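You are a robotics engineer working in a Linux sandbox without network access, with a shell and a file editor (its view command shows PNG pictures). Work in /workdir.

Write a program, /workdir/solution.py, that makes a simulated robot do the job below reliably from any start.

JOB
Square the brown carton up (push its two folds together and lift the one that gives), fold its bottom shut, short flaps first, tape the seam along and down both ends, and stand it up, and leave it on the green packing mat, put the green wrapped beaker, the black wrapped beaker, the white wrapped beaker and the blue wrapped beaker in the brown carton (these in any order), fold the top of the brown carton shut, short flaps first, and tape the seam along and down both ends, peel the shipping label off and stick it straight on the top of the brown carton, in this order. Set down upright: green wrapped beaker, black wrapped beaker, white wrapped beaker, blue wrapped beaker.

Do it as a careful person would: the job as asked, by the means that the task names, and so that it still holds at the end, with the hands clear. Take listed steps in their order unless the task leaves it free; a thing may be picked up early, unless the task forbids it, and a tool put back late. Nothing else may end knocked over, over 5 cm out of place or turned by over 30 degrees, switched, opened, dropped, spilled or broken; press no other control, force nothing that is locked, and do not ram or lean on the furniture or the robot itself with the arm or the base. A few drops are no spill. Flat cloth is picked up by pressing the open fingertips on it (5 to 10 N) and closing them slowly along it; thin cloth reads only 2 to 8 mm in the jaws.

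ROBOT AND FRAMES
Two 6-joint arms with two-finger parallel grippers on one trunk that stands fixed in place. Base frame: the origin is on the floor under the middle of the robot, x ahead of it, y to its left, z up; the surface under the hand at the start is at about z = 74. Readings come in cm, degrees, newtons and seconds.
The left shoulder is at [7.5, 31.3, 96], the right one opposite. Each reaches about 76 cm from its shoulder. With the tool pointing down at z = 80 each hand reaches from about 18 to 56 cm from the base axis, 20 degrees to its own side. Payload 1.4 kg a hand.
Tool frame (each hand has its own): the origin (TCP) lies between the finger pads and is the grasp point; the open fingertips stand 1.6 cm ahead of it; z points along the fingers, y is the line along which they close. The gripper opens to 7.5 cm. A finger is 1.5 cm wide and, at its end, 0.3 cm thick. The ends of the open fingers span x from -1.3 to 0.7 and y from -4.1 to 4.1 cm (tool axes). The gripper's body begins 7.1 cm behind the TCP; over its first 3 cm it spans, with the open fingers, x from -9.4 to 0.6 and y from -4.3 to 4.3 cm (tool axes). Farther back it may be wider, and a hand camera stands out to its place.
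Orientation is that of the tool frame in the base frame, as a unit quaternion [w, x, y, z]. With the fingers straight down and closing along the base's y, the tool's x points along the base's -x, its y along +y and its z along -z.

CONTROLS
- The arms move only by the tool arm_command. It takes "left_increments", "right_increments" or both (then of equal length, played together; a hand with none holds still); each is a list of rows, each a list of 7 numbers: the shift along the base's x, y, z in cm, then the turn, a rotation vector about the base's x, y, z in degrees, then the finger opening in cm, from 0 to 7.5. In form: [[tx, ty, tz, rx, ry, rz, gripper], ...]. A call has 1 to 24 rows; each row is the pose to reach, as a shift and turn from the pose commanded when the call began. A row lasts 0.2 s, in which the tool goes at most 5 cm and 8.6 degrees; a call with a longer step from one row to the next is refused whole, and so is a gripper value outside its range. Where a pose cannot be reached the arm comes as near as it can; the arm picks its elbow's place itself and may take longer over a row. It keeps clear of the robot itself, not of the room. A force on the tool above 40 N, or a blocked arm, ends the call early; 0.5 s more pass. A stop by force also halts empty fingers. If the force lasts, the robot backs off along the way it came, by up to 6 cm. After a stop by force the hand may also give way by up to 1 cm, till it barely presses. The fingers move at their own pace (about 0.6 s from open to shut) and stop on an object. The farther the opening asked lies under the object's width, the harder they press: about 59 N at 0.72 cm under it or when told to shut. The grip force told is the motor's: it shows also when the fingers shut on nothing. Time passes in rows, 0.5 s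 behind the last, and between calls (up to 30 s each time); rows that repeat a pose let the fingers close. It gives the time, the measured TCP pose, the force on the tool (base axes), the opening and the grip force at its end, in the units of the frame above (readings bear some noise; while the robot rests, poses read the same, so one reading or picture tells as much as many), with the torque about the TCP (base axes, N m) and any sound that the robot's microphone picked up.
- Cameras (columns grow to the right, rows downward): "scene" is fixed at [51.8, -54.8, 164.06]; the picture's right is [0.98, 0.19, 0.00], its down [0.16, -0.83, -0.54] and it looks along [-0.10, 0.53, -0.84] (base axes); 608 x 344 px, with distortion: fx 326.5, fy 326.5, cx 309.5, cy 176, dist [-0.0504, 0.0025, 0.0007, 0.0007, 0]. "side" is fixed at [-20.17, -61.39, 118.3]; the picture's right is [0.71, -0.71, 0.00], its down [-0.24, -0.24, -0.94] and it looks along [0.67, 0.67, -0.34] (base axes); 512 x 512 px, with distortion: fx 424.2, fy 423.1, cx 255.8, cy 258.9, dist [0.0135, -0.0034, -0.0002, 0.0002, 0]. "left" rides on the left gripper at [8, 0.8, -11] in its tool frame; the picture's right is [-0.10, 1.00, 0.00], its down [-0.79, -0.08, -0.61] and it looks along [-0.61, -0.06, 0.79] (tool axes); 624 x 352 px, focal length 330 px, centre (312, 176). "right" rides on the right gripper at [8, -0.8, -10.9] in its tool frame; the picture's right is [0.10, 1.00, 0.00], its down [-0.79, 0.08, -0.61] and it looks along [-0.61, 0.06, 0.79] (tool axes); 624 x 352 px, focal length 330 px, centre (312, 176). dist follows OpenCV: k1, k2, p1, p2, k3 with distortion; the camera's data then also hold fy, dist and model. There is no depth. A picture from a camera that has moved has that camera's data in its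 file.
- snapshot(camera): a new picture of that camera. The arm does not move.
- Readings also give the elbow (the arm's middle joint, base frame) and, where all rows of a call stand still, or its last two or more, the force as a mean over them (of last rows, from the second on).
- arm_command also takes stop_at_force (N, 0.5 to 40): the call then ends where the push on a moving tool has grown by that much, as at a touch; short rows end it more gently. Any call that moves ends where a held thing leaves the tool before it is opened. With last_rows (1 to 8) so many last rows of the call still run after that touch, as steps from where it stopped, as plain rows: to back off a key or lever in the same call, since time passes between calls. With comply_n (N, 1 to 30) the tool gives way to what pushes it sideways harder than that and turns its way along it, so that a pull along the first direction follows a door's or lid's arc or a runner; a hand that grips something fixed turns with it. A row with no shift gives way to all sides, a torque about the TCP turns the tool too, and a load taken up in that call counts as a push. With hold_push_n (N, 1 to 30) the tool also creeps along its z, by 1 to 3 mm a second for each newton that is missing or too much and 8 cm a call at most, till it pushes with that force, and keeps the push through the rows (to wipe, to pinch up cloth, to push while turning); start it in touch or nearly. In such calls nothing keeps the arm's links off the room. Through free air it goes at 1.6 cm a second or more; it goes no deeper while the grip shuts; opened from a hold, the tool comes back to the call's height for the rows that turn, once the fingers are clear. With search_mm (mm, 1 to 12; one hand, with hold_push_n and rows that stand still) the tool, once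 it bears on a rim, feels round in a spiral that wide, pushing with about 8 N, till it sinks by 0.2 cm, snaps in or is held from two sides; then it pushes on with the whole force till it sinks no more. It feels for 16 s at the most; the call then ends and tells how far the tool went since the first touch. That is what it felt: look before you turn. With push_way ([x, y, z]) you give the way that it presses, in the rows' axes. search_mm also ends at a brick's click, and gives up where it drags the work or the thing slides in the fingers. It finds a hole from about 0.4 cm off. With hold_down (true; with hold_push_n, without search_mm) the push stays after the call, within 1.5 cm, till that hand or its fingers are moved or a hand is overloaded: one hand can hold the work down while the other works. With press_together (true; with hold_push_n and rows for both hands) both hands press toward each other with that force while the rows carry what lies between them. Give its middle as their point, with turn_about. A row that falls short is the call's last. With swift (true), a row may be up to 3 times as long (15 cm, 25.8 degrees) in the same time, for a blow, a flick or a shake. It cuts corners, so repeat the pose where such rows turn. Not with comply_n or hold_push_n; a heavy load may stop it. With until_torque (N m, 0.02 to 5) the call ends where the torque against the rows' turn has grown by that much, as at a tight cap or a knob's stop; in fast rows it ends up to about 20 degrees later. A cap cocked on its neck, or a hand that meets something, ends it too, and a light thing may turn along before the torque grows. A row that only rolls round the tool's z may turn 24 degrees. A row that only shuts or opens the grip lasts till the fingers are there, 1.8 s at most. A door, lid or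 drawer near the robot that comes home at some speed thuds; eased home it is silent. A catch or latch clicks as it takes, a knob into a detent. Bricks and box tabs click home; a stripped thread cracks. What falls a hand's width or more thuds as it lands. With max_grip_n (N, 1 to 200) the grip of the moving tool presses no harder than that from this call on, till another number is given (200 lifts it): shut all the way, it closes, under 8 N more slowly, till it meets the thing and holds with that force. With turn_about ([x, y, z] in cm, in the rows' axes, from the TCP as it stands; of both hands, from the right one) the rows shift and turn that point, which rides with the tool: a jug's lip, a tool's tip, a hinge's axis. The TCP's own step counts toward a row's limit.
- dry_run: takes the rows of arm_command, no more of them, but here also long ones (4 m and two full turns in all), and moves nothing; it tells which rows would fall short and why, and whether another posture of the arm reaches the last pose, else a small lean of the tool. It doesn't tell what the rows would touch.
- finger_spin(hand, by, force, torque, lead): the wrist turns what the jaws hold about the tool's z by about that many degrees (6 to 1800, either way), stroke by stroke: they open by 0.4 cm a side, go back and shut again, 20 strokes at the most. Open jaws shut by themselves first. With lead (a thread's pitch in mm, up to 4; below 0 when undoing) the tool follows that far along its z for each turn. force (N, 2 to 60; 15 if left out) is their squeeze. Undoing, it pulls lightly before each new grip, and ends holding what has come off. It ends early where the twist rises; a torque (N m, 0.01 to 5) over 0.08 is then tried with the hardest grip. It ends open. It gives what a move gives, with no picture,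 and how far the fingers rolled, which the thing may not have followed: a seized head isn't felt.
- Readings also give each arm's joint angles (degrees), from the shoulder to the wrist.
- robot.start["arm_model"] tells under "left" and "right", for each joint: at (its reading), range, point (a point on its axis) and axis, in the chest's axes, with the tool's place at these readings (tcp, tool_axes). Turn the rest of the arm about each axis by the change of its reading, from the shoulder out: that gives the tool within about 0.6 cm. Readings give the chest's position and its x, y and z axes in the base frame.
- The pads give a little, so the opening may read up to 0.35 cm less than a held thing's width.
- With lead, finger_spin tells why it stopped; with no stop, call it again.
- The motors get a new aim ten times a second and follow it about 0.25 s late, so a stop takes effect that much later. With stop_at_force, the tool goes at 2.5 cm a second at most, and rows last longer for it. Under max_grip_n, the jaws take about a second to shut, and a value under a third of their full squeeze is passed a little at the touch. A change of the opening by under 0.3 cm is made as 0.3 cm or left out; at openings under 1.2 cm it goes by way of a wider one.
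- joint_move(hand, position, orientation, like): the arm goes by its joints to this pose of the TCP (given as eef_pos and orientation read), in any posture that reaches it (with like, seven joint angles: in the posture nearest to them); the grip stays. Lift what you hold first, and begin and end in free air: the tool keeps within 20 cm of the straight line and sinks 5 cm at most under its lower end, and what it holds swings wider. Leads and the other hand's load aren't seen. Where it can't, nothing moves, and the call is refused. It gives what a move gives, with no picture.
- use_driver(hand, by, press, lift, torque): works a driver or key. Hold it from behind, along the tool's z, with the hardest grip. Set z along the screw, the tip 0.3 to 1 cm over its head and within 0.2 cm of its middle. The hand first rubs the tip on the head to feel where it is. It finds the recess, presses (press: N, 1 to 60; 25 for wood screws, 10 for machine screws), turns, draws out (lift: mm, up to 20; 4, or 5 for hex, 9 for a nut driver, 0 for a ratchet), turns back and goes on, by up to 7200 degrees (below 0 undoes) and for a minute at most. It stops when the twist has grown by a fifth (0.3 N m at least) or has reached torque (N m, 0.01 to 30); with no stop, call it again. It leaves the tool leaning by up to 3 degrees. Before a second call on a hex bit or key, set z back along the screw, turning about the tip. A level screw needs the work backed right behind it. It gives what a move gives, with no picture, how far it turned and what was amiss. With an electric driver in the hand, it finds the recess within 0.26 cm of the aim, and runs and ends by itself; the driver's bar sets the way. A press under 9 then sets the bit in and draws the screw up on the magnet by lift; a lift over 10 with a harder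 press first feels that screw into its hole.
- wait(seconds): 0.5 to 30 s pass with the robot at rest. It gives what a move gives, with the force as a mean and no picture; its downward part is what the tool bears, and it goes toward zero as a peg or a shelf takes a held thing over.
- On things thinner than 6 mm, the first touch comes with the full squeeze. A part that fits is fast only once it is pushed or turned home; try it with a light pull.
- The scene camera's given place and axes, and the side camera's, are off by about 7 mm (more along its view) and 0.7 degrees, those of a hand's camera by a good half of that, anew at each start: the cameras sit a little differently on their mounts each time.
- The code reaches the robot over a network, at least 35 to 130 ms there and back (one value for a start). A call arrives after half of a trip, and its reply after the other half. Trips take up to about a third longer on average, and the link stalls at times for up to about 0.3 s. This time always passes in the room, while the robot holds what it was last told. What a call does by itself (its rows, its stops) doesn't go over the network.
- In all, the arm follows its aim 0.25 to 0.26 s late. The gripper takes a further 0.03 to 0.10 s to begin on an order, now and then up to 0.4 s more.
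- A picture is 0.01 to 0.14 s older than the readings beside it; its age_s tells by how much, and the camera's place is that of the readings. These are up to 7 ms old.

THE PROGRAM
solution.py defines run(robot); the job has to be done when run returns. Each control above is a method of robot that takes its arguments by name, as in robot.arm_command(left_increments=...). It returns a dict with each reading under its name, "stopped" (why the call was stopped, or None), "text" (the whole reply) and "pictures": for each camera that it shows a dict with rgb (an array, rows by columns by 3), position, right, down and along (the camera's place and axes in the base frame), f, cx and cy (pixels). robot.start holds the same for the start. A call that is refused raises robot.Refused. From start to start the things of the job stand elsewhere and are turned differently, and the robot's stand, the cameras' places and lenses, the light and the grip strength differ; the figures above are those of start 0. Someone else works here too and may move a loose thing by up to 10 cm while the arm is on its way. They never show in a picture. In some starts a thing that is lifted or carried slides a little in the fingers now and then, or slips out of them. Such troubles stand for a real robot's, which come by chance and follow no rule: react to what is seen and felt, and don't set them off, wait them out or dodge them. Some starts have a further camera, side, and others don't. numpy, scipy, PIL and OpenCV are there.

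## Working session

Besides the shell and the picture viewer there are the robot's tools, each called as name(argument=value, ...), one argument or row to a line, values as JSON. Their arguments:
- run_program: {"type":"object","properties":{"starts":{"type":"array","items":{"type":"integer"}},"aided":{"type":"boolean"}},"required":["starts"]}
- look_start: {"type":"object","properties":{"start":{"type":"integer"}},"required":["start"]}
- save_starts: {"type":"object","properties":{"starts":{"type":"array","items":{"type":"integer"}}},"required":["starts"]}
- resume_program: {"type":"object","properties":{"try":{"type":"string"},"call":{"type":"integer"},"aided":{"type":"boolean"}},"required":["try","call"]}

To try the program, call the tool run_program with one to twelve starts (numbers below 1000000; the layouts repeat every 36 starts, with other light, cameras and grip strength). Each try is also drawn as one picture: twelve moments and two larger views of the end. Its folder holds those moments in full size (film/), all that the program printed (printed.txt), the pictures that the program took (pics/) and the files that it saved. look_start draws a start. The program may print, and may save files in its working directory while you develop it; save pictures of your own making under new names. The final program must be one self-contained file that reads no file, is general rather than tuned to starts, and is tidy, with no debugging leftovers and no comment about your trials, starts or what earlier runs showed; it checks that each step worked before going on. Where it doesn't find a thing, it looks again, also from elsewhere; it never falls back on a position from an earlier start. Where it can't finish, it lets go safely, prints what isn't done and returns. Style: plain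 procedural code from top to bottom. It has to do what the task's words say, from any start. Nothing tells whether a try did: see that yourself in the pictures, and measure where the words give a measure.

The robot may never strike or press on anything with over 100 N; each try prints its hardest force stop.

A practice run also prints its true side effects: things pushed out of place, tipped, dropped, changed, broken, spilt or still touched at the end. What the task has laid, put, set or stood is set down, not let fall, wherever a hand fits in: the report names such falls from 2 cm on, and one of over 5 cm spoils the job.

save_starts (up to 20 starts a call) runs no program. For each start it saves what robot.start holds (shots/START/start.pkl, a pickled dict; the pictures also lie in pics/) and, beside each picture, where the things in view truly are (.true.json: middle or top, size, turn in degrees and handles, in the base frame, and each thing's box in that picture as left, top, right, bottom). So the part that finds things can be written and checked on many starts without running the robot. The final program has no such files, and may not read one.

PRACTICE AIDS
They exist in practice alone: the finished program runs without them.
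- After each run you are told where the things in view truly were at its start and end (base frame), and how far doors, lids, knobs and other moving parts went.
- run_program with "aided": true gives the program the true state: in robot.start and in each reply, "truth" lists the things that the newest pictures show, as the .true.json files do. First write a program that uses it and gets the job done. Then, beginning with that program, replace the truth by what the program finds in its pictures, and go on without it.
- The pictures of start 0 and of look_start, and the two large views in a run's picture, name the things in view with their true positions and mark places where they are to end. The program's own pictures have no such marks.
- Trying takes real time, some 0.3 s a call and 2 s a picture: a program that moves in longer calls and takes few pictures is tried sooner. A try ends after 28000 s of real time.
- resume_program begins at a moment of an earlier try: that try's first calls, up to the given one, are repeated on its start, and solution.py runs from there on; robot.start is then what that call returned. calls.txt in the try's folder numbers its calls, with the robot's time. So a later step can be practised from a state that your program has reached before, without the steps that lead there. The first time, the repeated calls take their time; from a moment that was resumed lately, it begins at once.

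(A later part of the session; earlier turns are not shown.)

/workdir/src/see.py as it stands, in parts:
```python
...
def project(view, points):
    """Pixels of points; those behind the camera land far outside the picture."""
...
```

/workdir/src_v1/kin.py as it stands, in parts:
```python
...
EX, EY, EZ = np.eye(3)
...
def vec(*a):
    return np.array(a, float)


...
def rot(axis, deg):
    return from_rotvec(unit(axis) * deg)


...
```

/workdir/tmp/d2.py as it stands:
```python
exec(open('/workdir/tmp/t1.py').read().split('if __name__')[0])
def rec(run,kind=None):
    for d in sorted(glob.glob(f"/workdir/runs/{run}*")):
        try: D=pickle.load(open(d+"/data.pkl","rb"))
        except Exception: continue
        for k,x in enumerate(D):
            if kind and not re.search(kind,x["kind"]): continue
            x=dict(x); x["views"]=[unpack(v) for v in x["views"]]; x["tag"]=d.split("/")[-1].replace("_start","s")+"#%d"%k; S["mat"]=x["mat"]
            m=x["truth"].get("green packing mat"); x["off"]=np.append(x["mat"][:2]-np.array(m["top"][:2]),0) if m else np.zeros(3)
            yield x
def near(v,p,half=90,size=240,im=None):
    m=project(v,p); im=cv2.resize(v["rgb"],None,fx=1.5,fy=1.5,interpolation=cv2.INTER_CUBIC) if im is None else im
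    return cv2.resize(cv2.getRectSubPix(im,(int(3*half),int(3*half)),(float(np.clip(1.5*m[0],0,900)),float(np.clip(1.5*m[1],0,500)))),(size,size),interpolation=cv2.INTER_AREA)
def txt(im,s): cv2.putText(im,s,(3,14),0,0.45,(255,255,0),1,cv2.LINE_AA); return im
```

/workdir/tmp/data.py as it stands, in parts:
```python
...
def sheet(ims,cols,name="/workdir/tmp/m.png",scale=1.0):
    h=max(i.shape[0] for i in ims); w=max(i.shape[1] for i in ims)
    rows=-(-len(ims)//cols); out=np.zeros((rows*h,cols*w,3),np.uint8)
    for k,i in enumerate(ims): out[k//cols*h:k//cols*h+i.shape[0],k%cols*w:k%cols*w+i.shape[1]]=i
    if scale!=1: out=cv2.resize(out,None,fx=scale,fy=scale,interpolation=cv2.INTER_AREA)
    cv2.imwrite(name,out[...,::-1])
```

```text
truly, at the start (base frame, cm): brown carton middle [38.4, -3.7, 74.4], turned -82.0 degrees; green packing mat top [42.5, -5.0, 74.2], turned -90.0 degrees; green wrapped beaker middle [32.4, 27.0, 77.6], turned 100.0 degrees; brown carton inside top [34.0, -4.3, 82.0], turned -82.0 degrees; black wrapped beaker middle [37.1, 38.6, 77.6], turned -64.0 degrees; white wrapped beaker middle [41.2, 20.6, 77.6], turned 0.0 degrees; blue wrapped beaker middle [49.4, 26.2, 77.6], turned 20.0 degrees; shipping label middle [58.9, 25.5, 81.5], turned -95.0 degrees; brown carton left bottom flap middle [29.5, -1.4, 75.0], turned to 0.0 degrees (shut 90.0, open 0.0); brown carton front bottom flap middle [29.6, -4.9, 74.4], turned to 0.0 degrees (shut 90.0, open 0.0); brown carton left wall middle [37.9, -0.2, 75.0], turned to 2.0 degrees (shut 90.0, open 0.0); brown carton back bottom flap middle [31.7, -19.8, 75.3], turned to 0.0 degrees (shut 90.0, open 0.0); brown carton left top flap middle [46.3, 1.0, 75.0], turned to 0.0 degrees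 (shut 90.0, open 0.0); brown carton front top flap middle [47.2, -2.5, 74.4], turned to 0.0 degrees (shut 90.0, open 0.0); brown carton back wall middle [40.5, -18.5, 75.3], turned to 178.0 degrees (shut 90.0, open 0.0); brown carton right bottom flap middle [32.6, -23.2, 74.6], turned to -0.0 degrees (shut 90.0, open 0.0)
truly, at the end (base frame, cm): brown carton middle [51.8, -10.0, 79.4], turned -86.0 degrees; green packing mat top [42.5, -5.0, 74.2], turned -90.0 degrees; green wrapped beaker middle [47.9, -17.3, 78.5], turned 55.0 degrees; brown carton inside top [44.2, -10.6, 75.0], turned -86.0 degrees; black wrapped beaker middle [40.5, -11.4, 78.1], turned -156.0 degrees; white wrapped beaker middle [47.5, -10.9, 78.1], turned -45.0 degrees; blue wrapped beaker middle [41.0, -18.1, 78.5], turned -51.0 degrees; shipping label middle [47.5, -11.5, 84.7], turned -175.0 degrees; brown carton right top flap middle [44.6, -18.2, 84.1], turned to 89.9 degrees (shut 90.0, open 0.0); brown carton right wall middle [45.0, -22.0, 79.4], turned to 88.2 degrees (shut 90.0, open 0.0); red tape gun middle [52.9, -41.2, 76.9], turned 8.0 degrees; brown carton back top flap middle [40.3, -11.4, 84.5], turned to 90.2 degrees (shut 90.0, open 0.0); brown carton back wall middle [36.5, -11.7, 79.4], turned to 91.8 degrees (shut 90.0, open 0.0); brown carton right bottom flap middle [44.7, -18.2, 74.7], turned to 89.7 degrees (shut 90.0, open 0.0); brown carton front top flap middle [48.0, -10.3, 84.5], turned to 90.1 degrees (shut 90.0, open 0.0); label feeder middle [61.5, 25.3, 77.7], turned -95.0 degrees
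truly, parts that move: brown carton left bottom flap turns from 90 (shut) to 0 (open) degrees: 0 at the start, 0 to 144.4 on the way, 89.7 at the end; brown carton front bottom flap turns from 90 (shut) to 0 (open) degrees: 0 at the start, 0 to 90.3 on the way, 90 at the end; brown carton left wall turns from 90 (shut) to 0 (open) degrees: 2 at the start, 2 to 92.6 on the way, 88.2 at the end; brown carton back bottom flap turns from 90 (shut) to 0 (open) degrees: 0 at the start, 0 to 90.3 on the way, 90 at the end; brown carton left top flap turns from 90 (shut) to 0 (open) degrees: 0 at the start, 0 to 144.3 on the way, 89.9 at the end; brown carton front top flap turns from 90 (shut) to 0 (open) degrees: 0 at the start, -2.4 to 90.3 on the way, 90.1 at the end; brown carton back wall turns from 90 (shut) to 0 (open) degrees: 178 at the start, 45 to 178 on the way, 91.8 at the end; brown carton right bottom flap turns from 90 (shut) to 0 (open) degrees: -0 at the start, -0 to 143.2 on the way, 89.7 at the end

start 126: the program ran to its end; ended at 1508 s after 687 calls; force stops 0; side effects: none; picture: runs/101_start126/film.png
truly, at the start (base frame, cm): brown carton middle [38.2, -8.2, 74.4], turned -96.0 degrees; green packing mat top [37.5, -10.0, 74.2], turned -90.0 degrees; green wrapped beaker middle [27.4, 20.0, 77.6], turned 176.0 degrees; brown carton inside top [33.7, -7.7, 82.0], turned -96.0 degrees; black wrapped beaker middle [37.9, 30.8, 77.6], turned 118.0 degrees; white wrapped beaker middle [36.5, 21.2, 77.6], turned -46.0 degrees; blue wrapped beaker middle [55.6, 4.9, 77.6], turned 5.0 degrees; shipping label middle [51.7, 28.1, 81.5], turned -111.0 degrees; brown carton left bottom flap middle [30.1, -3.8, 75.0],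 turned to 0.0 degrees (shut 90.0, open 0.0); brown carton front bottom flap middle [29.3, -7.2, 74.4], turned to 0.0 degrees (shut 90.0, open 0.0); brown carton left wall middle [38.5, -4.7, 75.0], turned to 2.0 degrees (shut 90.0, open 0.0); brown carton back bottom flap middle [27.7, -22.1, 75.3], turned to 0.0 degrees (shut 90.0, open 0.0); brown carton back wall middle [36.6, -23.1, 75.3], turned to 178.0 degrees (shut 90.0, open 0.0); brown carton left top flap middle [47.0, -5.6, 75.0], turned to 0.0 degrees (shut 90.0, open 0.0); brown carton front top flap middle [47.0, -9.1, 74.4], turned to 0.0 degrees (shut 90.0, open 0.0); brown carton back top flap middle [45.4, -24.0, 75.3], turned to 0.0 degrees (shut 90.0, open 0.0)
truly, at the end (base frame, cm): brown carton middle [49.8, -10.8, 79.4], turned -85.0 degrees; green packing mat top [37.5, -10.0, 74.2], turned -90.0 degrees; green wrapped beaker middle [38.3, -12.2, 78.1], turned 54.0 degrees; brown carton inside top [42.2, -11.5, 75.0], turned -85.0 degrees; black wrapped beaker middle [38.7, -18.8, 78.5], turned 42.0 degrees; white wrapped beaker middle [45.6, -18.2, 78.5], turned -109.0 degrees; blue wrapped beaker middle [45.1, -11.5, 78.1], turned -81.0 degrees; shipping label middle [45.0, -12.2, 84.7], turned -175.0 degrees; red tape gun middle [38.2, -42.9, 76.9], turned 11.0 degrees; brown carton right top flap middle [42.8, -18.9, 84.1], turned to 89.9 degrees (shut 90.0, open 0.0); brown carton right wall middle [43.1, -22.7, 79.4], turned to 89.5 degrees (shut 90.0, open 0.0); brown carton back top flap middle [38.3, -12.0, 84.5], turned to 90.2 degrees (shut 90.0, open 0.0); label feeder middle [54.1, 27.2, 77.7], turned -111.0 degrees; brown carton back wall middle [34.5, -12.3, 79.4], turned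 to 90.5 degrees (shut 90.0, open 0.0); brown carton front top flap middle [46.0, -11.2, 84.5], turned to 90.1 degrees (shut 90.0, open 0.0); brown carton back bottom flap middle [38.3, -12.0, 74.4], turned to 90.0 degrees (shut 90.0, open 0.0)
truly, parts that move: brown carton left bottom flap turns from 90 (shut) to 0 (open) degrees: 0 at the start, 0 to 145 on the way, 89.7 at the end; brown carton front bottom flap turns from 90 (shut) to 0 (open) degrees: 0 at the start, 0 to 90.3 on the way, 90 at the end; brown carton left wall turns from 90 (shut) to 0 (open) degrees: 2 at the start, 2 to 135 on the way, 89.5 at the end; brown carton back bottom flap turns from 90 (shut) to 0 (open) degrees: 0 at the start, 0 to 90.3 on the way, 90 at the end; brown carton back wall turns from 90 (shut) to 0 (open) degrees: 178 at the start, 45 to 178 on the way, 90.5 at the end; brown carton left top flap turns from 90 (shut) to 0 (open) degrees: 0 at the start, 0 to 143.3 on the way, 89.9 at the end; brown carton front top flap turns from 90 (shut) to 0 (open) degrees: 0 at the start, -2.1 to 90.3 on the way, 90.1 at the end; brown carton back top flap turns from 90 (shut) to 0 (open) degrees: 0 at the start, 0 to 90.3 on the way, 90.2 at the end

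start 127: the program ran to its end; ended at 933 s after 416 calls; force stops 1, the hardest at 40 N; side effects: none; picture: runs/101_start127/film.png
truly, at the start (base frame, cm): brown carton middle [47.6, -16.6, 74.4], turned -101.0 degrees; green packing mat top [42.5, -20.0, 74.2], turned -90.0 degrees; green wrapped beaker middle [44.2, 13.1, 77.6], turned 53.0 degrees; brown carton inside top [43.2, -15.8, 82.0], turned -101.0 degrees; black wrapped beaker middle [32.8, 21.1, 77.6], turned -55.0 degrees; white wrapped beaker middle [31.0, 10.5, 77.6], turned -19.0 degrees; blue wrapped beaker middle [48.9, 27.2, 77.6], turned -115.0 degrees; shipping label middle [56.9, 14.8, 81.5], turned -113.0 degrees; brown carton front bottom flap middle [38.9, -15.0, 74.4], turned to 0.0 degrees (shut 90.0, open 0.0); brown carton left bottom flap middle [39.9, -11.6, 75.0], turned to 0.0 degrees (shut 90.0, open 0.0); brown carton back bottom flap middle [36.0, -29.7, 75.3], turned to 0.0 degrees (shut 90.0, open 0.0); brown carton left wall middle [48.3, -13.2, 75.0], turned to 2.0 degrees (shut 90.0, open 0.0); brown carton right bottom flap middle [35.7, -33.2, 74.6], turned to -0.0 degrees (shut 90.0, open 0.0); brown carton back wall middle [44.7, -31.4, 75.3], turned to 178.0 degrees (shut 90.0, open 0.0); brown carton right wall middle [44.1, -34.8, 74.6], turned to 2.0 degrees (shut 90.0, open 0.0); brown carton left top flap middle [56.6, -14.8, 75.0], turned to 0.0 degrees (shut 90.0, open 0.0)
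truly, at the end (base frame, cm): brown carton middle [40.5, -17.5, 86.8], turned -41.0 degrees; green packing mat top [42.5, -20.0, 74.2], turned -90.0 degrees; green wrapped beaker middle [44.2, 13.1, 77.6], turned 53.0 degrees; brown carton inside top [45.5, -11.7, 91.3], turned -41.0 degrees; black wrapped beaker middle [32.8, 21.1, 77.6], turned -55.0 degrees; white wrapped beaker middle [39.3, 26.1, 77.6], turned 11.0 degrees; blue wrapped beaker middle [48.9, 27.2, 77.6], turned -115.0 degrees; shipping label middle [56.9, 14.8, 81.5], turned -113.0 degrees; red tape gun middle [61.1, -46.1, 77.0], turned 130.0 degrees; brown carton right wall middle [54.2, -19.1, 86.8], turned to 88.5 degrees (shut 90.0, open 0.0); brown carton front bottom flap middle [42.5, -15.2, 94.2], turned to 53.2 degrees (shut 90.0, open 0.0); brown carton right bottom flap middle [51.3, -16.6, 91.6], turned to 88.2 degrees (shut 90.0, open 0.0); brown carton front top flap middle [40.6, -17.5, 78.0], turned to 1.7 degrees (shut 90.0, open 0.0); brown carton right top flap middle [54.2, -19.1, 78.4], turned to -0.0 degrees (shut 90.0, open 0.0); brown carton back bottom flap middle [48.8, -8.4, 94.2], turned to 53.1 degrees (shut 90.0, open 0.0); brown carton left bottom flap middle [40.0, -7.1, 91.6], turned to 88.2 degrees (shut 90.0, open 0.0)
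truly, parts that move: brown carton front bottom flap turns from 90 (shut) to 0 (open) degrees: 0 at the start, -1.8 to 90.3 on the way, 53.2 at the end; brown carton left bottom flap turns from 90 (shut) to 0 (open) degrees: 0 at the start, 0 to 144 on the way, 88.2 at the end; brown carton back bottom flap turns from 90 (shut) to 0 (open) degrees: 0 at the start, -1.7 to 90.3 on the way, 53.1 at the end; brown carton left wall turns from 90 (shut) to 0 (open) degrees: 2 at the start, 2 to 92.6 on the way, 88.5 at the end; brown carton right bottom flap turns from 90 (shut) to 0 (open) degrees: -0 at the start, -0 to 143 on the way, 88.2 at the end; brown carton back wall turns from 90 (shut) to 0 (open) degrees: 178 at the start, 45 to 178 on the way, 91.5 at the end; brown carton right wall turns from 90 (shut) to 0 (open) degrees: 2 at the start, 2 to 135 on the way, 88.5 at the end; brown carton left top flap turns from 90 (shut) to 0 (open) degrees: 0 at the start, 0 to 0.2 on the way, 0.2 at the end

start 129: the program ran to its end; ended at 1564 s after 700 calls; force stops 0; side effects: none; picture: runs/101_start129/film.png
truly, at the start (base frame, cm): green packing mat top [47.5, -25.0, 74.2], turned -90.0 degrees; green wrapped beaker middle [54.8, 21.6, 77.6], turned -21.0 degrees; brown carton inside top [47.3, -23.7, 82.0], turned -76.0 degrees; black wrapped beaker middle [43.9, 20.4, 77.6], turned 174.0 degrees; white wrapped beaker middle [37.7, -0.2, 77.6], turned 164.0 degrees; blue wrapped beaker middle [41.5, 10.2, 77.6], turned 16.0 degrees; shipping label middle [53.6, 7.8, 81.5], turned -82.0 degrees; brown carton left bottom flap middle [42.6, -21.3, 75.0], turned to 0.0 degrees (shut 90.0, open 0.0); brown carton front bottom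 flap middle [43.1, -24.8, 74.4], turned to 0.0 degrees (shut 90.0, open 0.0); brown carton left wall middle [50.8, -19.2, 75.0], turned to 2.0 degrees (shut 90.0, open 0.0); brown carton back bottom flap middle [46.7, -39.3, 75.3], turned to 0.0 degrees (shut 90.0, open 0.0); brown carton left top flap middle [59.0, -17.1, 75.0], turned to 0.0 degrees (shut 90.0, open 0.0); brown carton back wall middle [55.3, -37.2, 75.3], turned to 178.0 degrees (shut 90.0, open 0.0); brown carton front top flap middle [60.3, -20.5, 74.4], turned to 0.0 degrees (shut 90.0, open 0.0); brown carton right bottom flap middle [48.0, -42.7, 74.6], turned to -0.0 degrees (shut 90.0, open 0.0); brown carton right wall middle [56.2, -40.6, 74.6], turned to 2.0 degrees (shut 90.0, open 0.0)
truly, at the end (base frame, cm): brown carton middle [51.3, -17.2, 79.4], turned -83.0 degrees; green packing mat top [47.5, -25.0, 74.2], turned -90.0 degrees; green wrapped beaker middle [39.7, -18.9, 78.1], turned -82.0 degrees; brown carton inside top [43.7, -18.0, 75.0], turned -83.0 degrees; black wrapped beaker middle [46.7, -18.2, 78.1], turned 133.0 degrees; white wrapped beaker middle [40.3, -25.7, 78.5], turned 140.0 degrees; blue wrapped beaker middle [47.4, -24.7, 78.5], turned -15.0 degrees; shipping label middle [47.3, -18.6, 84.7], turned -173.0 degrees; brown carton right top flap middle [44.4, -25.5, 84.1], turned to 89.9 degrees (shut 90.0, open 0.0); brown carton right wall middle [44.9, -29.3, 79.4], turned to 88.6 degrees (shut 90.0, open 0.0); brown carton back top flap middle [39.8, -18.8, 84.5], turned to 90.2 degrees (shut 90.0, open 0.0); brown carton back wall middle [36.1, -19.3, 79.4], turned to 91.4 degrees (shut 90.0, open 0.0); brown carton front top flap middle [47.5, -17.6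, 84.5], turned to 90.2 degrees (shut 90.0, open 0.0); brown carton right bottom flap middle [44.4, -25.5, 74.7], turned to 89.7 degrees (shut 90.0, open 0.0); brown carton back bottom flap middle [39.8, -18.8, 74.4], turned to 90.0 degrees (shut 90.0, open 0.0); brown carton left top flap middle [42.9, -10.9, 84.1], turned to 89.9 degrees (shut 90.0, open 0.0)
truly, parts that move: brown carton left bottom flap turns from 90 (shut) to 0 (open) degrees: 0 at the start, 0 to 143.2 on the way, 89.7 at the end; brown carton front bottom flap turns from 90 (shut) to 0 (open) degrees: 0 at the start, 0 to 90.3 on the way, 90 at the end; brown carton left wall turns from 90 (shut) to 0 (open) degrees: 2 at the start, 2 to 92.6 on the way, 88.6 at the end; brown carton back bottom flap turns from 90 (shut) to 0 (open) degrees: 0 at the start, 0 to 90.3 on the way, 90 at the end; brown carton left top flap turns from 90 (shut) to 0 (open) degrees: 0 at the start, 0 to 143.7 on the way, 89.9 at the end; brown carton back wall turns from 90 (shut) to 0 (open) degrees: 178 at the start, 45 to 178 on the way, 91.4 at the end; brown carton front top flap turns from 90 (shut) to 0 (open) degrees: 0 at the start, -1.4 to 90.3 on the way, 90.2 at the end; brown carton right bottom flap turns from 90 (shut) to 0 (open) degrees: -0 at the start, -0.1 to 142 on the way, 89.7 at the end

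start 131: the program ran to its end; ended at 1626 s after 741 calls; force stops 0; side effects: none; picture: runs/101_start131/film.png
truly, at the start (base frame, cm): brown carton middle [47.9, -14.8, 74.4], turned -54.0 degrees; green packing mat top [47.5, -15.0, 74.2], turned -90.0 degrees; green wrapped beaker middle [41.1, 12.1, 77.6], turned -85.0 degrees; brown carton inside top [44.3, -17.4, 82.0], turned -54.0 degrees; black wrapped beaker middle [53.1, 29.8, 77.6], turned -156.0 degrees; white wrapped beaker middle [36.0, 26.9, 77.6], turned -157.0 degrees; blue wrapped beaker middle [50.4, 18.7, 77.6], turned -46.0 degrees; shipping label middle [59.5, 17.9, 81.5], turned -90.0 degrees; brown carton left bottom flap middle [38.9, -17.0, 75.0], turned to 0.0 degrees (shut 90.0, open 0.0); brown carton front bottom flap middle [40.7, -20.0, 74.4], turned to 0.0 degrees (shut 90.0, open 0.0); brown carton left wall middle [45.8, -11.9, 75.0], turned to 2.0 degrees (shut 90.0, open 0.0); brown carton left top flap middle [52.6, -6.9, 75.0], turned to 0.0 degrees (shut 90.0, open 0.0); brown carton front top flap middle [55.0, -9.5, 74.4], turned to 0.0 degrees (shut 90.0, open 0.0); brown carton back bottom flap middle [49.6, -32.1, 75.3], turned to 0.0 degrees (shut 90.0, open 0.0); brown carton back wall middle [56.8, -26.8, 75.3], turned to 178.0 degrees (shut 90.0, open 0.0); brown carton back top flap middle [63.9, -21.6, 75.3], turned to 0.0 degrees (shut 90.0, open 0.0)
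truly, at the end (base frame, cm): brown carton middle [50.8, -10.8, 79.4], turned -85.0 degrees; green packing mat top [47.5, -15.0, 74.2], turned -90.0 degrees; green wrapped beaker middle [47.6, -18.3, 78.5], turned -110.0 degrees; brown carton inside top [43.2, -11.5, 75.0], turned -85.0 degrees; black wrapped beaker middle [40.2, -12.6, 78.2], turned 176.0 degrees; white wrapped beaker middle [46.8, -11.5, 78.1], turned 173.0 degrees; blue wrapped beaker middle [40.8, -19.1, 78.5], turned -90.0 degrees; shipping label middle [46.1, -12.4, 84.7], turned -176.0 degrees; brown carton right top flap middle [43.7, -19.1, 84.1], turned to 89.9 degrees (shut 90.0, open 0.0); brown carton right wall middle [44.2, -22.9, 79.4], turned to 87.9 degrees (shut 90.0, open 0.0); brown carton back top flap middle [39.4, -12.4, 84.5], turned to 90.2 degrees (shut 90.0, open 0.0); red tape gun middle [54.7, -50.1, 76.9], turned 21.0 degrees; brown carton back wall middle [35.6, -12.7, 79.4], turned to 92.1 degrees (shut 90.0, open 0.0); brown carton front top flap middle [47.0, -11.2, 84.5], turned to 90.1 degrees (shut 90.0, open 0.0); brown carton back bottom flap middle [39.4, -12.4, 74.4], turned to 90.0 degrees (shut 90.0, open 0.0); brown carton left top flap middle [42.7, -4.4, 84.1], turned to 89.9 degrees (shut 90.0, open 0.0)
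truly, parts that move: brown carton left bottom flap turns from 90 (shut) to 0 (open) degrees: 0 at the start, 0 to 144.9 on the way, 89.7 at the end; brown carton front bottom flap turns from 90 (shut) to 0 (open) degrees: 0 at the start, -0.4 to 90.3 on the way, 90 at the end; brown carton left wall turns from 90 (shut) to 0 (open) degrees: 2 at the start, 2 to 135 on the way, 87.9 at the end; brown carton left top flap turns from 90 (shut) to 0 (open) degrees: 0 at the start, 0 to 144.4 on the way, 89.9 at the end; brown carton front top flap turns from 90 (shut) to 0 (open) degrees: 0 at the start, -6.1 to 90.3 on the way, 90.1 at the end; brown carton back bottom flap turns from 90 (shut) to 0 (open) degrees: 0 at the start, -1 to 90.3 on the way, 90 at the end; brown carton back wall turns from 90 (shut) to 0 (open) degrees: 178 at the start, 45 to 178 on the way, 92.1 at the end; brown carton back top flap turns from 90 (shut) to 0 (open) degrees: 0 at the start, 0 to 90.3 on the way, 90.2 at the end

start 132: the program ran to its end; ended at 1589 s after 697 calls; force stops 0; side effects: none; picture: runs/101_start132/film.png
truly, at the start (base frame, cm): brown carton middle [40.3, -12.3, 74.4], turned -85.0 degrees; green packing mat top [47.5, -10.0, 74.2], turned -90.0 degrees; green wrapped beaker middle [35.0, 17.0, 77.6], turned 17.0 degrees; brown carton inside top [35.9, -12.7, 82.0], turned -85.0 degrees; black wrapped beaker middle [31.3, 28.5, 77.6], turned 83.0 degrees; white wrapped beaker middle [48.0, 17.7, 77.6], turned -30.0 degrees; blue wrapped beaker middle [40.8, 33.4, 77.6], turned 23.0 degrees; shipping label middle [62.7, 27.0, 81.5], turned -58.0 degrees; brown carton left bottom flap middle [31.5, -9.6, 75.0], turned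 to 0.0 degrees (shut 90.0, open 0.0); brown carton front bottom flap middle [31.5, -13.2, 74.4], turned to 0.0 degrees (shut 90.0, open 0.0); brown carton left wall middle [40.0, -8.8, 75.0], turned to 2.0 degrees (shut 90.0, open 0.0); brown carton back bottom flap middle [32.9, -28.1, 75.3], turned to 0.0 degrees (shut 90.0, open 0.0); brown carton left top flap middle [48.4, -8.0, 75.0], turned to 0.0 degrees (shut 90.0, open 0.0); brown carton front top flap middle [49.2, -11.5, 74.4], turned to 0.0 degrees (shut 90.0, open 0.0); brown carton back wall middle [41.7, -27.2, 75.3], turned to 178.0 degrees (shut 90.0, open 0.0); brown carton right wall middle [42.1, -30.8, 74.6], turned to 2.0 degrees (shut 90.0, open 0.0)
truly, at the end (base frame, cm): brown carton middle [50.8, -11.9, 79.4], turned -88.0 degrees; green packing mat top [47.5, -10.0, 74.2], turned -90.0 degrees; green wrapped beaker middle [46.4, -19.1, 78.5], turned -16.0 degrees; brown carton inside top [43.1, -12.1, 75.0], turned -88.0 degrees; black wrapped beaker middle [46.3, -12.6, 78.2], turned 28.0 degrees; white wrapped beaker middle [39.3, -19.5, 78.5], turned -92.0 degrees; blue wrapped beaker middle [39.1, -12.8, 78.1], turned -56.0 degrees; shipping label middle [46.9, -13.3, 84.7], turned -177.0 degrees; brown carton right top flap middle [43.2, -19.8, 84.1], turned to 89.9 degrees (shut 90.0, open 0.0); brown carton right wall middle [43.4, -23.6, 79.4], turned to 87.5 degrees (shut 90.0, open 0.0); brown carton back top flap middle [39.3, -12.8, 84.5], turned to 90.2 degrees (shut 90.0, open 0.0); brown carton back wall middle [35.4, -13.0, 79.4], turned to 92.5 degrees (shut 90.0, open 0.0); red tape gun middle [55.9, -45.6, 76.9], turned 13.0 degrees; brown carton front top flap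 middle [47.0, -12.0, 84.5], turned to 90.2 degrees (shut 90.0, open 0.0); brown carton back bottom flap middle [39.3, -12.8, 74.4], turned to 90.0 degrees (shut 90.0, open 0.0); brown carton left top flap middle [43.0, -5.0, 84.1], turned to 89.9 degrees (shut 90.0, open 0.0)
truly, parts that move: brown carton left bottom flap turns from 90 (shut) to 0 (open) degrees: 0 at the start, 0 to 144.8 on the way, 89.7 at the end; brown carton front bottom flap turns from 90 (shut) to 0 (open) degrees: 0 at the start, -1.5 to 90.3 on the way, 90 at the end; brown carton left wall turns from 90 (shut) to 0 (open) degrees: 2 at the start, 2 to 135 on the way, 87.5 at the end; brown carton back bottom flap turns from 90 (shut) to 0 (open) degrees: 0 at the start, -1.4 to 90.3 on the way, 90 at the end; brown carton left top flap turns from 90 (shut) to 0 (open) degrees: 0 at the start, 0 to 143.2 on the way, 89.9 at the end; brown carton front top flap turns from 90 (shut) to 0 (open) degrees: 0 at the start, -1.4 to 90.3 on the way, 90.2 at the end; brown carton back wall turns from 90 (shut) to 0 (open) degrees: 178 at the start, 45 to 178 on the way, 92.5 at the end; brown carton right wall turns from 90 (shut) to 0 (open) degrees: 2 at the start, 2 to 135 on the way, 87.5 at the end

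start 133: the program ran to its end; ended at 1500 s after 694 calls; force stops 0; side effects: none; picture: runs/101_start133/film.png
truly, at the start (base frame, cm): brown carton middle [38.2, -5.4, 74.4], turned -90.0 degrees; green packing mat top [42.5, -10.0, 74.2], turned -90.0 degrees; green wrapped beaker middle [35.4, 17.0, 77.6], turned -63.0 degrees; brown carton inside top [33.7, -5.3, 82.0], turned -90.0 degrees; black wrapped beaker middle [23.9, 23.3, 77.6], turned -130.0 degrees; white wrapped beaker middle [34.0, 34.1, 77.6], turned -84.0 degrees; blue wrapped beaker middle [37.4, 25.9, 77.6], turned 71.0 degrees; shipping label middle [50.3, 26.3, 81.5], turned -52.0 degrees; brown carton left bottom flap middle [29.7, -1.8, 75.0], turned to 0.0 degrees (shut 90.0, open 0.0); brown carton front bottom flap middle [29.3, -5.3, 74.4], turned to 0.0 degrees (shut 90.0, open 0.0); brown carton left wall middle [38.2, -1.9, 75.0], turned to 2.0 degrees (shut 90.0, open 0.0); brown carton back bottom flap middle [29.2, -20.3, 75.3], turned to 0.0 degrees (shut 90.0, open 0.0); label feeder middle [52.3, 27.9, 77.7], turned -52.0 degrees; brown carton left top flap middle [46.7, -1.9, 75.0], turned to 0.0 degrees (shut 90.0, open 0.0); brown carton front top flap middle [47.1, -5.4, 74.4], turned to 0.0 degrees (shut 90.0, open 0.0); brown carton back wall middle [38.1, -20.4, 75.3], turned to 178.0 degrees (shut 90.0, open 0.0)
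truly, at the end (base frame, cm): brown carton middle [50.9, -11.1, 79.4], turned -86.0 degrees; green packing mat top [42.5, -10.0, 74.2], turned -90.0 degrees; green wrapped beaker middle [40.0, -12.1, 78.2], turned -89.0 degrees; brown carton inside top [43.2, -11.6, 75.0], turned -86.0 degrees; black wrapped beaker middle [47.3, -18.3, 78.5], turned 108.0 degrees; white wrapped beaker middle [47.0, -11.7, 78.1], turned -150.0 degrees; blue wrapped beaker middle [40.4, -19.1, 78.5], turned 20.0 degrees; shipping label middle [46.5, -12.3, 84.7], turned -176.0 degrees; brown carton right top flap middle [43.6, -19.3, 84.1], turned to 89.9 degrees (shut 90.0, open 0.0); brown carton right wall middle [44.0, -23.1, 79.4], turned to 87.6 degrees (shut 90.0, open 0.0); red tape gun middle [51.0, -46.8, 76.9], turned 8.0 degrees; label feeder middle [52.3, 27.9, 77.7], turned -52.0 degrees; brown carton back top flap middle [39.4, -12.5, 84.5], turned to 90.2 degrees (shut 90.0, open 0.0); brown carton back wall middle [35.6, -12.7, 79.4], turned to 92.4 degrees (shut 90.0, open 0.0); brown carton front top flap middle [47.1, -11.4, 84.5], turned to 90.1 degrees (shut 90.0, open 0.0); brown carton back bottom flap middle [39.4, -12.5, 74.4], turned to 90.0 degrees (shut 90.0, open 0.0)
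truly, parts that move: brown carton left bottom flap turns from 90 (shut) to 0 (open) degrees: 0 at the start, 0 to 144.3 on the way, 89.7 at the end; brown carton front bottom flap turns from 90 (shut) to 0 (open) degrees: 0 at the start, 0 to 90.3 on the way, 90 at the end; brown carton left wall turns from 90 (shut) to 0 (open) degrees: 2 at the start, 2 to 135 on the way, 87.6 at the end; brown carton back bottom flap turns from 90 (shut) to 0 (open) degrees: 0 at the start, 0 to 90.3 on the way, 90 at the end; brown carton left top flap turns from 90 (shut) to 0 (open) degrees: 0 at the start, 0 to 143.1 on the way, 89.9 at the end; brown carton front top flap turns from 90 (shut) to 0 (open) degrees: 0 at the start, -1.6 to 90.3 on the way, 90.1 at the end; brown carton back wall turns from 90 (shut) to 0 (open) degrees: 178 at the start, 45 to 178 on the way, 92.4 at the end; brown carton back top flap turns from 90 (shut) to 0 (open) degrees: 0 at the start, 0 to 90.3 on the way, 90.2 at the end

start 135: the program ran to its end; ended at 1183 s after 513 calls; force stops 0; side effects: none; picture: runs/101_start135/film.png
truly, at the start (base frame, cm): brown carton middle [37.5, -2.5, 74.4], turned -90.0 degrees; green packing mat top [37.5, -10.0, 74.2], turned -90.0 degrees; green wrapped beaker middle [33.2, 16.0, 77.6], turned 170.0 degrees; brown carton inside top [33.0, -2.5, 82.0], turned -90.0 degrees; black wrapped beaker middle [25.2, 23.8, 77.6], turned 79.0 degrees; white wrapped beaker middle [26.8, 33.7, 77.6], turned -84.0 degrees; blue wrapped beaker middle [39.6, 24.7, 77.6], turned -88.0 degrees; shipping label middle [48.5, 24.0, 81.5], turned -90.0 degrees; brown carton left bottom flap middle [29.0, 1.0, 75.0], turned to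 0.0 degrees (shut 90.0, open 0.0); brown carton front bottom flap middle [28.6, -2.5, 74.4], turned to 0.0 degrees (shut 90.0, open 0.0); brown carton left wall middle [37.5, 1.0, 75.0], turned to 2.0 degrees (shut 90.0, open 0.0); label feeder middle [51.1, 24.0, 77.7], turned -90.0 degrees; brown carton back bottom flap middle [28.6, -17.5, 75.3], turned to 0.0 degrees (shut 90.0, open 0.0); brown carton left top flap middle [46.0, 1.0, 75.0], turned to 0.0 degrees (shut 90.0, open 0.0); brown carton back wall middle [37.5, -17.5, 75.3], turned to 178.0 degrees (shut 90.0, open 0.0); brown carton front top flap middle [46.4, -2.5, 74.4], turned to 0.0 degrees (shut 90.0, open 0.0)
truly, at the end (base frame, cm): brown carton middle [37.5, -15.7, 86.8], turned -37.0 degrees; green packing mat top [37.5, -10.0, 74.2], turned -90.0 degrees; green wrapped beaker middle [37.7, 35.6, 77.6], turned -114.0 degrees; brown carton inside top [42.1, -9.6, 91.3], turned -37.0 degrees; black wrapped beaker middle [25.2, 23.8, 77.6], turned 79.0 degrees; white wrapped beaker middle [26.8, 33.7, 77.6], turned -84.0 degrees; blue wrapped beaker middle [39.6, 24.7, 77.6], turned -88.0 degrees; shipping label middle [48.5, 24.0, 81.5], turned -90.0 degrees; brown carton front bottom flap middle [39.8, -12.7, 91.9], turned to 90.3 degrees (shut 90.0, open 0.0); brown carton left bottom flap middle [36.4, -5.5, 91.5], turned to 90.0 degrees (shut 90.0, open 0.0); brown carton left wall middle [33.4, -3.0, 86.8], turned to 87.4 degrees (shut 90.0, open 0.0); brown carton back bottom flap middle [45.0, -6.9, 91.9], turned to 90.3 degrees (shut 90.0, open 0.0); brown carton right bottom flap middle [48.4, -14.0, 91.5], turned to 90.0 degrees (shut 90.0, open 0.0); brown carton front top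 flap middle [37.6, -15.6, 78.0], turned to 1.4 degrees (shut 90.0, open 0.0); brown carton left top flap middle [33.4, -3.0, 78.4], turned to -0.0 degrees (shut 90.0, open 0.0); brown carton right wall middle [51.4, -16.4, 86.8], turned to 87.4 degrees (shut 90.0, open 0.0)
truly, parts that move: brown carton left bottom flap turns from 90 (shut) to 0 (open) degrees: 0 at the start, 0 to 144.8 on the way, 90 at the end; brown carton front bottom flap turns from 90 (shut) to 0 (open) degrees: 0 at the start, -1.4 to 90.3 on the way, 90.3 at the end; brown carton left wall turns from 90 (shut) to 0 (open) degrees: 2 at the start, 2 to 135 on the way, 87.4 at the end; brown carton back bottom flap turns from 90 (shut) to 0 (open) degrees: 0 at the start, -1.4 to 90.3 on the way, 90.3 at the end; brown carton left top flap turns from 90 (shut) to 0 (open) degrees: 0 at the start, 0 to 0 on the way, -0 at the end; brown carton back wall turns from 90 (shut) to 0 (open) degrees: 178 at the start, 45 to 178 on the way, 92.6 at the end; brown carton front top flap turns from 90 (shut) to 0 (open) degrees: 0 at the start, -1.9 to 2.9 on the way, 1.4 at the end; brown carton back top flap turns from 90 (shut) to 0 (open) degrees: 0 at the start, 0 to 2 on the way, 1.3 at the end

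start 136: the program ran to its end; ended at 1654 s after 765 calls; force stops 0; side effects: none; picture: runs/101_start136/film.png
truly, at the start (base frame, cm): brown carton middle [45.4, -20.1, 74.4], turned -90.0 degrees; green packing mat top [52.5, -15.0, 74.2], turned -90.0 degrees; green wrapped beaker middle [64.3, 8.7, 77.7], turned -165.0 degrees; brown carton inside top [40.9, -20.2, 82.0], turned -90.0 degrees; black wrapped beaker middle [40.0, 20.5, 77.6], turned -36.0 degrees; white wrapped beaker middle [41.4, 30.3, 77.6], turned -42.0 degrees; blue wrapped beaker middle [48.9, 12.4, 77.6], turned -128.0 degrees; shipping label middle [64.3, 23.0, 81.5], turned -102.0 degrees; brown carton left bottom flap middle [36.9, -16.7, 75.0], turned to 0.0 degrees (shut 90.0, open 0.0); brown carton front bottom flap middle [36.5, -20.2, 74.4], turned to 0.0 degrees (shut 90.0, open 0.0); brown carton left wall middle [45.4, -16.6, 75.0], turned to 2.0 degrees (shut 90.0, open 0.0); brown carton back bottom flap middle [36.6, -35.2, 75.3], turned to 0.0 degrees (shut 90.0, open 0.0); brown carton left top flap middle [53.9, -16.6, 75.0], turned to 0.0 degrees (shut 90.0, open 0.0); brown carton right bottom flap middle [37.0, -38.7, 74.6], turned to -0.0 degrees (shut 90.0, open 0.0); brown carton back wall middle [45.5, -35.1, 75.3], turned to 178.0 degrees (shut 90.0, open 0.0); brown carton front top flap middle [54.3, -20.1, 74.4], turned to 0.0 degrees (shut 90.0, open 0.0)
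truly, at the end (base frame, cm): brown carton middle [56.1, -11.3, 79.4], turned -85.0 degrees; green packing mat top [52.5, -15.0, 74.2], turned -90.0 degrees; green wrapped beaker middle [52.1, -11.9, 78.1], turned 167.0 degrees; brown carton inside top [48.4, -12.0, 75.0], turned -85.0 degrees; black wrapped beaker middle [45.6, -19.1, 78.5], turned -86.0 degrees; white wrapped beaker middle [45.0, -12.2, 78.2], turned -119.0 degrees; blue wrapped beaker middle [52.9, -18.6, 78.5], turned -150.0 degrees; shipping label middle [51.5, -12.5, 84.7], turned -176.0 degrees; brown carton right top flap middle [49.1, -19.2, 84.1], turned to 89.9 degrees (shut 90.0, open 0.0); brown carton right wall middle [49.4, -23.0, 79.4], turned to 90.3 degrees (shut 90.0, open 0.0); brown carton back top flap middle [44.5, -12.2, 84.5], turned to 90.2 degrees (shut 90.0, open 0.0); brown carton back wall middle [40.7, -12.6, 79.4], turned to 89.7 degrees (shut 90.0, open 0.0); brown carton right bottom flap middle [49.1, -19.2, 74.7], turned to 89.7 degrees (shut 90.0, open 0.0); brown carton front top flap middle [52.3, -11.6, 84.5], turned to 90.2 degrees (shut 90.0, open 0.0); red tape gun middle [61.3, -52.5, 76.9], turned 3.0 degrees; brown carton back bottom flap middle [44.5, -12.2, 74.4], turned to 90.0 degrees (shut 90.0, open 0.0)
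truly, parts that move: brown carton left bottom flap turns from 90 (shut) to 0 (open) degrees: 0 at the start, 0 to 144.8 on the way, 89.7 at the end; brown carton front bottom flap turns from 90 (shut) to 0 (open) degrees: 0 at the start, -1.5 to 90.3 on the way, 90 at the end; brown carton left wall turns from 90 (shut) to 0 (open) degrees: 2 at the start, 2 to 92.7 on the way, 90.3 at the end; brown carton back bottom flap turns from 90 (shut) to 0 (open) degrees: 0 at the start, -2 to 90.3 on the way, 90 at the end; brown carton left top flap turns from 90 (shut) to 0 (open) degrees: 0 at the start, 0 to 144.9 on the way, 89.9 at the end; brown carton right bottom flap turns from 90 (shut) to 0 (open) degrees: -0 at the start, -0 to 142.5 on the way, 89.7 at the end; brown carton back wall turns from 90 (shut) to 0 (open) degrees: 178 at the start, 45 to 178 on the way, 89.7 at the end; brown carton front top flap turns from 90 (shut) to 0 (open) degrees: 0 at the start, -5.3 to 90.3 on the way, 90.2 at the end
```

```bash
cd /workdir; for s in 108 122 124 125 126 129 131 132 133 136; do echo "== $s: $(grep -a -o 'Hitch.*\|FAILED.*\|ALL DONE.*\|label q.*\|  tape .*\|calibrated [0-9]* [0-9.]*' runs/101_start$s/printed.txt | cut -c1-70 | tr '\n' '|')"; done; for s in 127 135; do echo "=== $s"; sed 's/  *$//' runs/101_start$s/printed.txt | sed -n '/\[s3/,$p' | cut -c1-260 | head -60; done
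```

```text
== 108: calibrated 852 0.37|  tape 1.22 1.19 1.25 1.27|  tape 1.25 1.24 1.25 1.30|label q0.92 [2.5 -0.8 10.5] 90|ALL DONE t=1493|
== 122: calibrated 778 0.59|  tape 1.26 1.25 1.26 1.26|  tape 1.26 1.26 1.27 1.29|label q0.88 [2.7 -0.7 10.6] 90|ALL DONE t=1548|
== 124: calibrated 901 0.38|Hitch: the blue beaker has been moved|Hitch: the fingers missed the blue beaker|  tape 1.25 1.24 1.24 1.26|  tape 1.25 1.24 1.24 1.23|label q0.87 [3.4 -1.0 10.5] 91|ALL DONE t=1694|
== 125: calibrated 828 0.44|  tape 1.21 1.21 1.24 1.30|  tape 1.22 1.23 1.24 1.28|label q0.78 [3.3 -1.0 10.6] 90|ALL DONE t=1528|
== 126: calibrated 985 0.36|  tape 1.23 1.21 1.25 1.09|  tape 1.22 1.24 1.24 1.31|label q0.88 [2.9 -1.0 10.5] 89|ALL DONE t=1508|
== 129: calibrated 766 0.36|  tape 1.24 1.23 1.24 1.30|  tape 1.23 1.24 1.25 1.25|label q1.00 [3.5 -0.9 10.5] 91|ALL DONE t=1564|
== 131: calibrated 1055 0.51|  tape 1.25 1.25 1.24 1.27|Hitch: the white beaker slipped out|  tape 1.25 1.25 1.25 1.25|label q0.85 [2.8 -1.0 10.5] 89|ALL DONE t=1626|
== 132: calibrated 776 0.4|  tape 1.21 1.18 1.23 1.24|  tape 1.23 1.24 1.24 1.25|label q0.86 [3.8 -0.9 10.5] 91|ALL DONE t=1589|
== 133: calibrated 729 0.38|  tape 1.23 1.22 1.25 1.32|Hitch: the fingers missed the blue beaker|  tape 1.24 1.25 1.25 1.29|label q0.75 [3.3 -0.5 10.5] 91|ALL DONE t=1500|
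== 136: calibrated 864 0.41|  tape 1.25 1.25 1.25 1.32|Hitch: the fingers missed the blue beaker|Hitch: the green beaker has been moved|  tape 1.25 1.25 1.25 1.31|label q0.83 [3.0 -0.9 10.5] 90|ALL DONE t=1654|
=== 127
[s3 239]   bottom half shut[44.6 -12.0] h45 s-3 q0.46 e[-0.9 -0.2] dh0 th91 b=-1 f=-1 l=87 r=86
  bottom ajar[44.5 -12.0] h48 s0 q0.49 e[-1.0 -0.3] dh-1 th88 b=52 f=51 l=88 r=88
straddle -0.4
held [1.1 0.3] 1    #306 stopped in row 16 (right hand): the held thing left the tool; the commanded pose is now the measured one
Hitch: the tape gun slipped out
  bottom shut[44.7 -12.1] h49 s0 q0.48 e[-0.9 -0.3] dh-1 th88
  tape 1.01 1.00 1.00 1.00
   #325 stopped in row 12 (right hand): the force on the tool passed its limit at 40 N (the readings are from after the stop); the commanded pose is now the measured one
Hitch: a hand met something
FAILED Failed('the tape gun could not be put in its place') [('tape_bottom', 1967), ('seal', 1944), ('ready_gun', 1925), ('bring_gun', 1918)]

=== 135
[s3 210]   bottom half shut[43.4 -8.9] h47 s0 q0.43 e[0.9 0.2] dh1 th90 b=-1 f=-1 l=88 r=86
  bottom ajar[43.3 -8.7] h51 s0 q0.50 e[0.8 0.2] dh-0 th87 b=52 f=52 l=89 r=89
straddle -0.7
held [-0.8 -0.1] 0 slide0.0 #280:r #283:r #284:r #287:rrr #288:rrr #291:r #292:r #294:snap   bottom shut[43.6 -9.0] h55 s0 q0.52 e[0.9 0.3] dh-1 th87
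  tape 1.21 0.99 1.25 1.29
  bottom shut[42.7 -9.3] h50 s0 q0.54 e[0.8 0.1] dh-0 th87
straddle -0.5
held [-0.7 -0. ] 0 slide0.2 #343:r #346:r #347:r #350:rrr #351:rrr #354:r #355:r #357:snap    #364 heard: thud / stopped in row 15 (right hand): the held thing left the tool; the commanded pose is now the measured one
Hitch: the tape gun slipped out
  bottom shut[42.8 -9.6] h53 s0 q0.54 e[0.7 0.3] dh-0 th87
  tape 1.21 0.99 1.24 1.28
  bottom shut[42.8 -9.1] h50 s0 q0.54 e[0.8 0.1] dh0 th87
straddle -0.6
held [-0.7 -0.1] 0 slide0.4 #420:r #423:r #424:r #427:rrr #428:rr #431:r #432:r #434:snap   bottom shut[43.0 -9.6] h53 s0 q0.52 e[0.8 0.1] dh0 th87
  tape 1.21 0.97 1.25 1.28
  bottom shut[43.0 -9.0] h50 s0 q0.54 e[0.8 0.2] dh1 th87
straddle -0.6
held [-0.7 -0.1] -1 slide0.2 #483:rr #485:r #486:r #487:r #490:rrr #491:rrr #494:r #495:r #497:snap   bottom shut[43.1 -9.6] h53 s0 q0.53 e[0.8 0.1] dh-0 th87
  tape 1.21 0.97 1.25 1.27
FAILED Failed('the tape does not hold the seam and both ends') [('tape_bottom', 1967), ('seal', 1951)]
```

```bash
cd /workdir && cat > tmp/a1.py <<'E'
exec(open('/workdir/tmp/d2.py').read())
ims=[]
for x in list(rec("101_start135","^tape$"))[:2]:
    b=x["box"]
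    for v in x["views"]:
        im=cv2.resize(v["rgb"],None,fx=1.5,fy=1.5,interpolation=cv2.INTER_CUBIC); R=rot(EZ,b["heading"])
        for y in (-10.5,-3,4.5):
            for p in project(v,b["at"]+np.array([vec(a,y+c,17.87) for a in (-6,-4,-1,1,4,6) for c in (0,6)])@R.T): cv2.circle(im,(int(1.5*p[0]),int(1.5*p[1])),1,(0,255,255),-1)
        ims.append(near(v,b["at"]+17*EZ,120,420,im))
sheet(ims,3)
for x in rec("101_start127","tape gun"): print(x["call"],x["kind"],[np.round(a,2) for a in x["found"]],{k:x["truth"].get("red tape gun",{}).get(k) for k in ("centre","yaw","tilt")})
E
python3 tmp/a1.py
```

```text
66 tape gun [np.float64(0.86), array([ 44.45, -55.45,  76.9 ]), np.float64(7.49), np.int64(1)] {'centre': [45.7, -55.2, 76.9], 'yaw': 6.0, 'tilt': 0}
171 tape gun [np.float64(0.79), array([ 44.29, -55.57,  76.9 ]), np.float64(7.17), np.int64(1)] {'centre': [45.7, -55.2, 76.9], 'yaw': 6.0, 'tilt': 0}
175 confirm tape gun [np.float64(0.69), array([ 44.35, -55.64,  76.9 ]), np.float64(6.43), np.float64(0.72), array([ 44.29, -55.57,  76.9 ])] {'centre': [45.7, -55.2, 76.9], 'yaw': 6.0, 'tilt': 0}
184 tape gun [np.float64(0.94), array([ 45.08, -47.35,  76.9 ]), np.float64(49.18), np.int64(1)] {'centre': [46.0, -47.1, 77.0], 'yaw': 49.0, 'tilt': 1}
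292 tape gun [np.float64(0.92), array([ 44.92, -47.51,  76.9 ]), np.float64(49.18), np.int64(1)] {'centre': [46.0, -47.1, 77.0], 'yaw': 49.0, 'tilt': 1}
302 confirm tape gun [np.float64(0.43), array([ 44.93, -47.8 ,  76.9 ]), np.float64(48.46), np.float64(0.27), array([ 44.92, -47.51,  76.9 ])] {'centre': [46.0, -47.1, 77.0], 'yaw': 49.0, 'tilt': 1}
319 tape gun [np.float64(0.71), array([ 63.88, -40.61,  76.9 ]), np.float64(167.99), np.int64(1)] {'centre': [65.1, -40.4, 77.0], 'yaw': 169.0, 'tilt': 1}
322 tape gun [np.float64(0.76), array([ 63.93, -40.73,  76.9 ]), np.float64(167.53), np.int64(1)] {'centre': [65.1, -40.4, 77.0], 'yaw': 169.0, 'tilt': 1}
332 tape gun [np.float64(0.69), array([ 63.71, -40.55,  76.9 ]), np.float64(167.79), np.int64(1)] {'centre': [65.1, -40.4, 77.0], 'yaw': 169.0, 'tilt': 1}
339 tape gun [np.float64(0.76), array([ 63.37, -41.18,  76.9 ]), np.float64(165.72), np.int64(1)] {'centre': [64.6, -40.9, 77.0], 'yaw': 166.0, 'tilt': 1}
342 tape gun [np.float64(0.79), array([ 63.48, -41.12,  76.9 ]), np.float64(165.39), np.int64(1)] {'centre': [64.6, -40.9, 77.0], 'yaw': 166.0, 'tilt': 1}
349 tape gun [np.float64(0.77), array([ 62.99, -41.95,  76.9 ]), np.float64(160.55), np.int64(1)] {'centre': [64.1, -41.8, 77.0], 'yaw': 161.0, 'tilt': 1}
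352 tape gun [np.float64(0.86), array([ 63.01, -42.07,  76.9 ]), np.float64(160.24), np.int64(1)] {'centre': [64.1, -41.8, 77.0], 'yaw': 161.0, 'tilt': 1}
359 tape gun [np.float64(0.75), array([ 62.8, -42.2,  76.9]), np.float64(157.14), np.int64(1)] {'centre': [63.9, -42.0, 77.0], 'yaw': 158.0, 'tilt': 1}
362 tape gun [np.float64(0.87), array([ 62.77, -42.25,  76.9 ]), np.float64(157.14), np.int64(1)] {'centre': [63.9, -42.0, 77.0], 'yaw': 158.0, 'tilt': 1}
369 tape gun [np.float64(0.56), array([ 60.68, -42.73,  76.9 ]), np.float64(159.85), np.int64(1)] {'centre': [63.0, -42.5, 77.0], 'yaw': 157.0, 'tilt': 1}
372 tape gun [np.float64(0.85), array([ 61.8 , -42.78,  76.9 ]), np.float64(156.35), np.int64(1)] {'centre': [63.0, -42.5, 77.0], 'yaw': 157.0, 'tilt': 1}
379 tape gun [np.float64(0.74), array([ 62.31, -43.21,  76.9 ]), np.float64(152.72), np.int64(1)] {'centre': [63.4, -43.0, 77.0], 'yaw': 153.0, 'tilt': 1}
382 tape gun [np.float64(0.89), array([ 62.31, -43.33,  76.9 ]), np.float64(152.24), np.int64(1)] {'centre': [63.4, -43.0, 77.0], 'yaw': 153.0, 'tilt': 1}
389 tape gun [np.float64(0.75), array([ 60.54, -43.56,  76.9 ]), np.float64(146.4), np.int64(1)] {'centre': [61.5, -43.4, 77.0], 'yaw': 147.0, 'tilt': 1}
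392 tape gun [np.float64(0.94), array([ 60.43, -43.84,  76.9 ]), np.float64(146.5), np.int64(1)] {'centre': [61.5, -43.4, 77.0], 'yaw': 147.0, 'tilt': 1}
399 tape gun [np.float64(0.73), array([ 60.15, -44.78,  76.9 ]), np.float64(140.66), np.int64(1)] {'centre': [61.2, -44.4, 77.0], 'yaw': 141.0, 'tilt': 1}
402 tape gun [np.float64(0.92), array([ 60.02, -45.02,  76.9 ]), np.float64(140.44), np.int64(1)] {'centre': [61.2, -44.4, 77.0], 'yaw': 141.0, 'tilt': 1}
409 tape gun [np.float64(0.72), array([ 60.16, -45.42,  76.9 ]), np.float64(136.19), np.int64(1)] {'centre': [61.3, -45.2, 77.0], 'yaw': 136.0, 'tilt': 1}
412 tape gun [np.float64(0.91), array([ 60.08, -45.63,  76.9 ]), np.float64(135.64), np.int64(1)] {'centre': [61.3, -45.2, 77.0], 'yaw': 136.0, 'tilt': 1}
```

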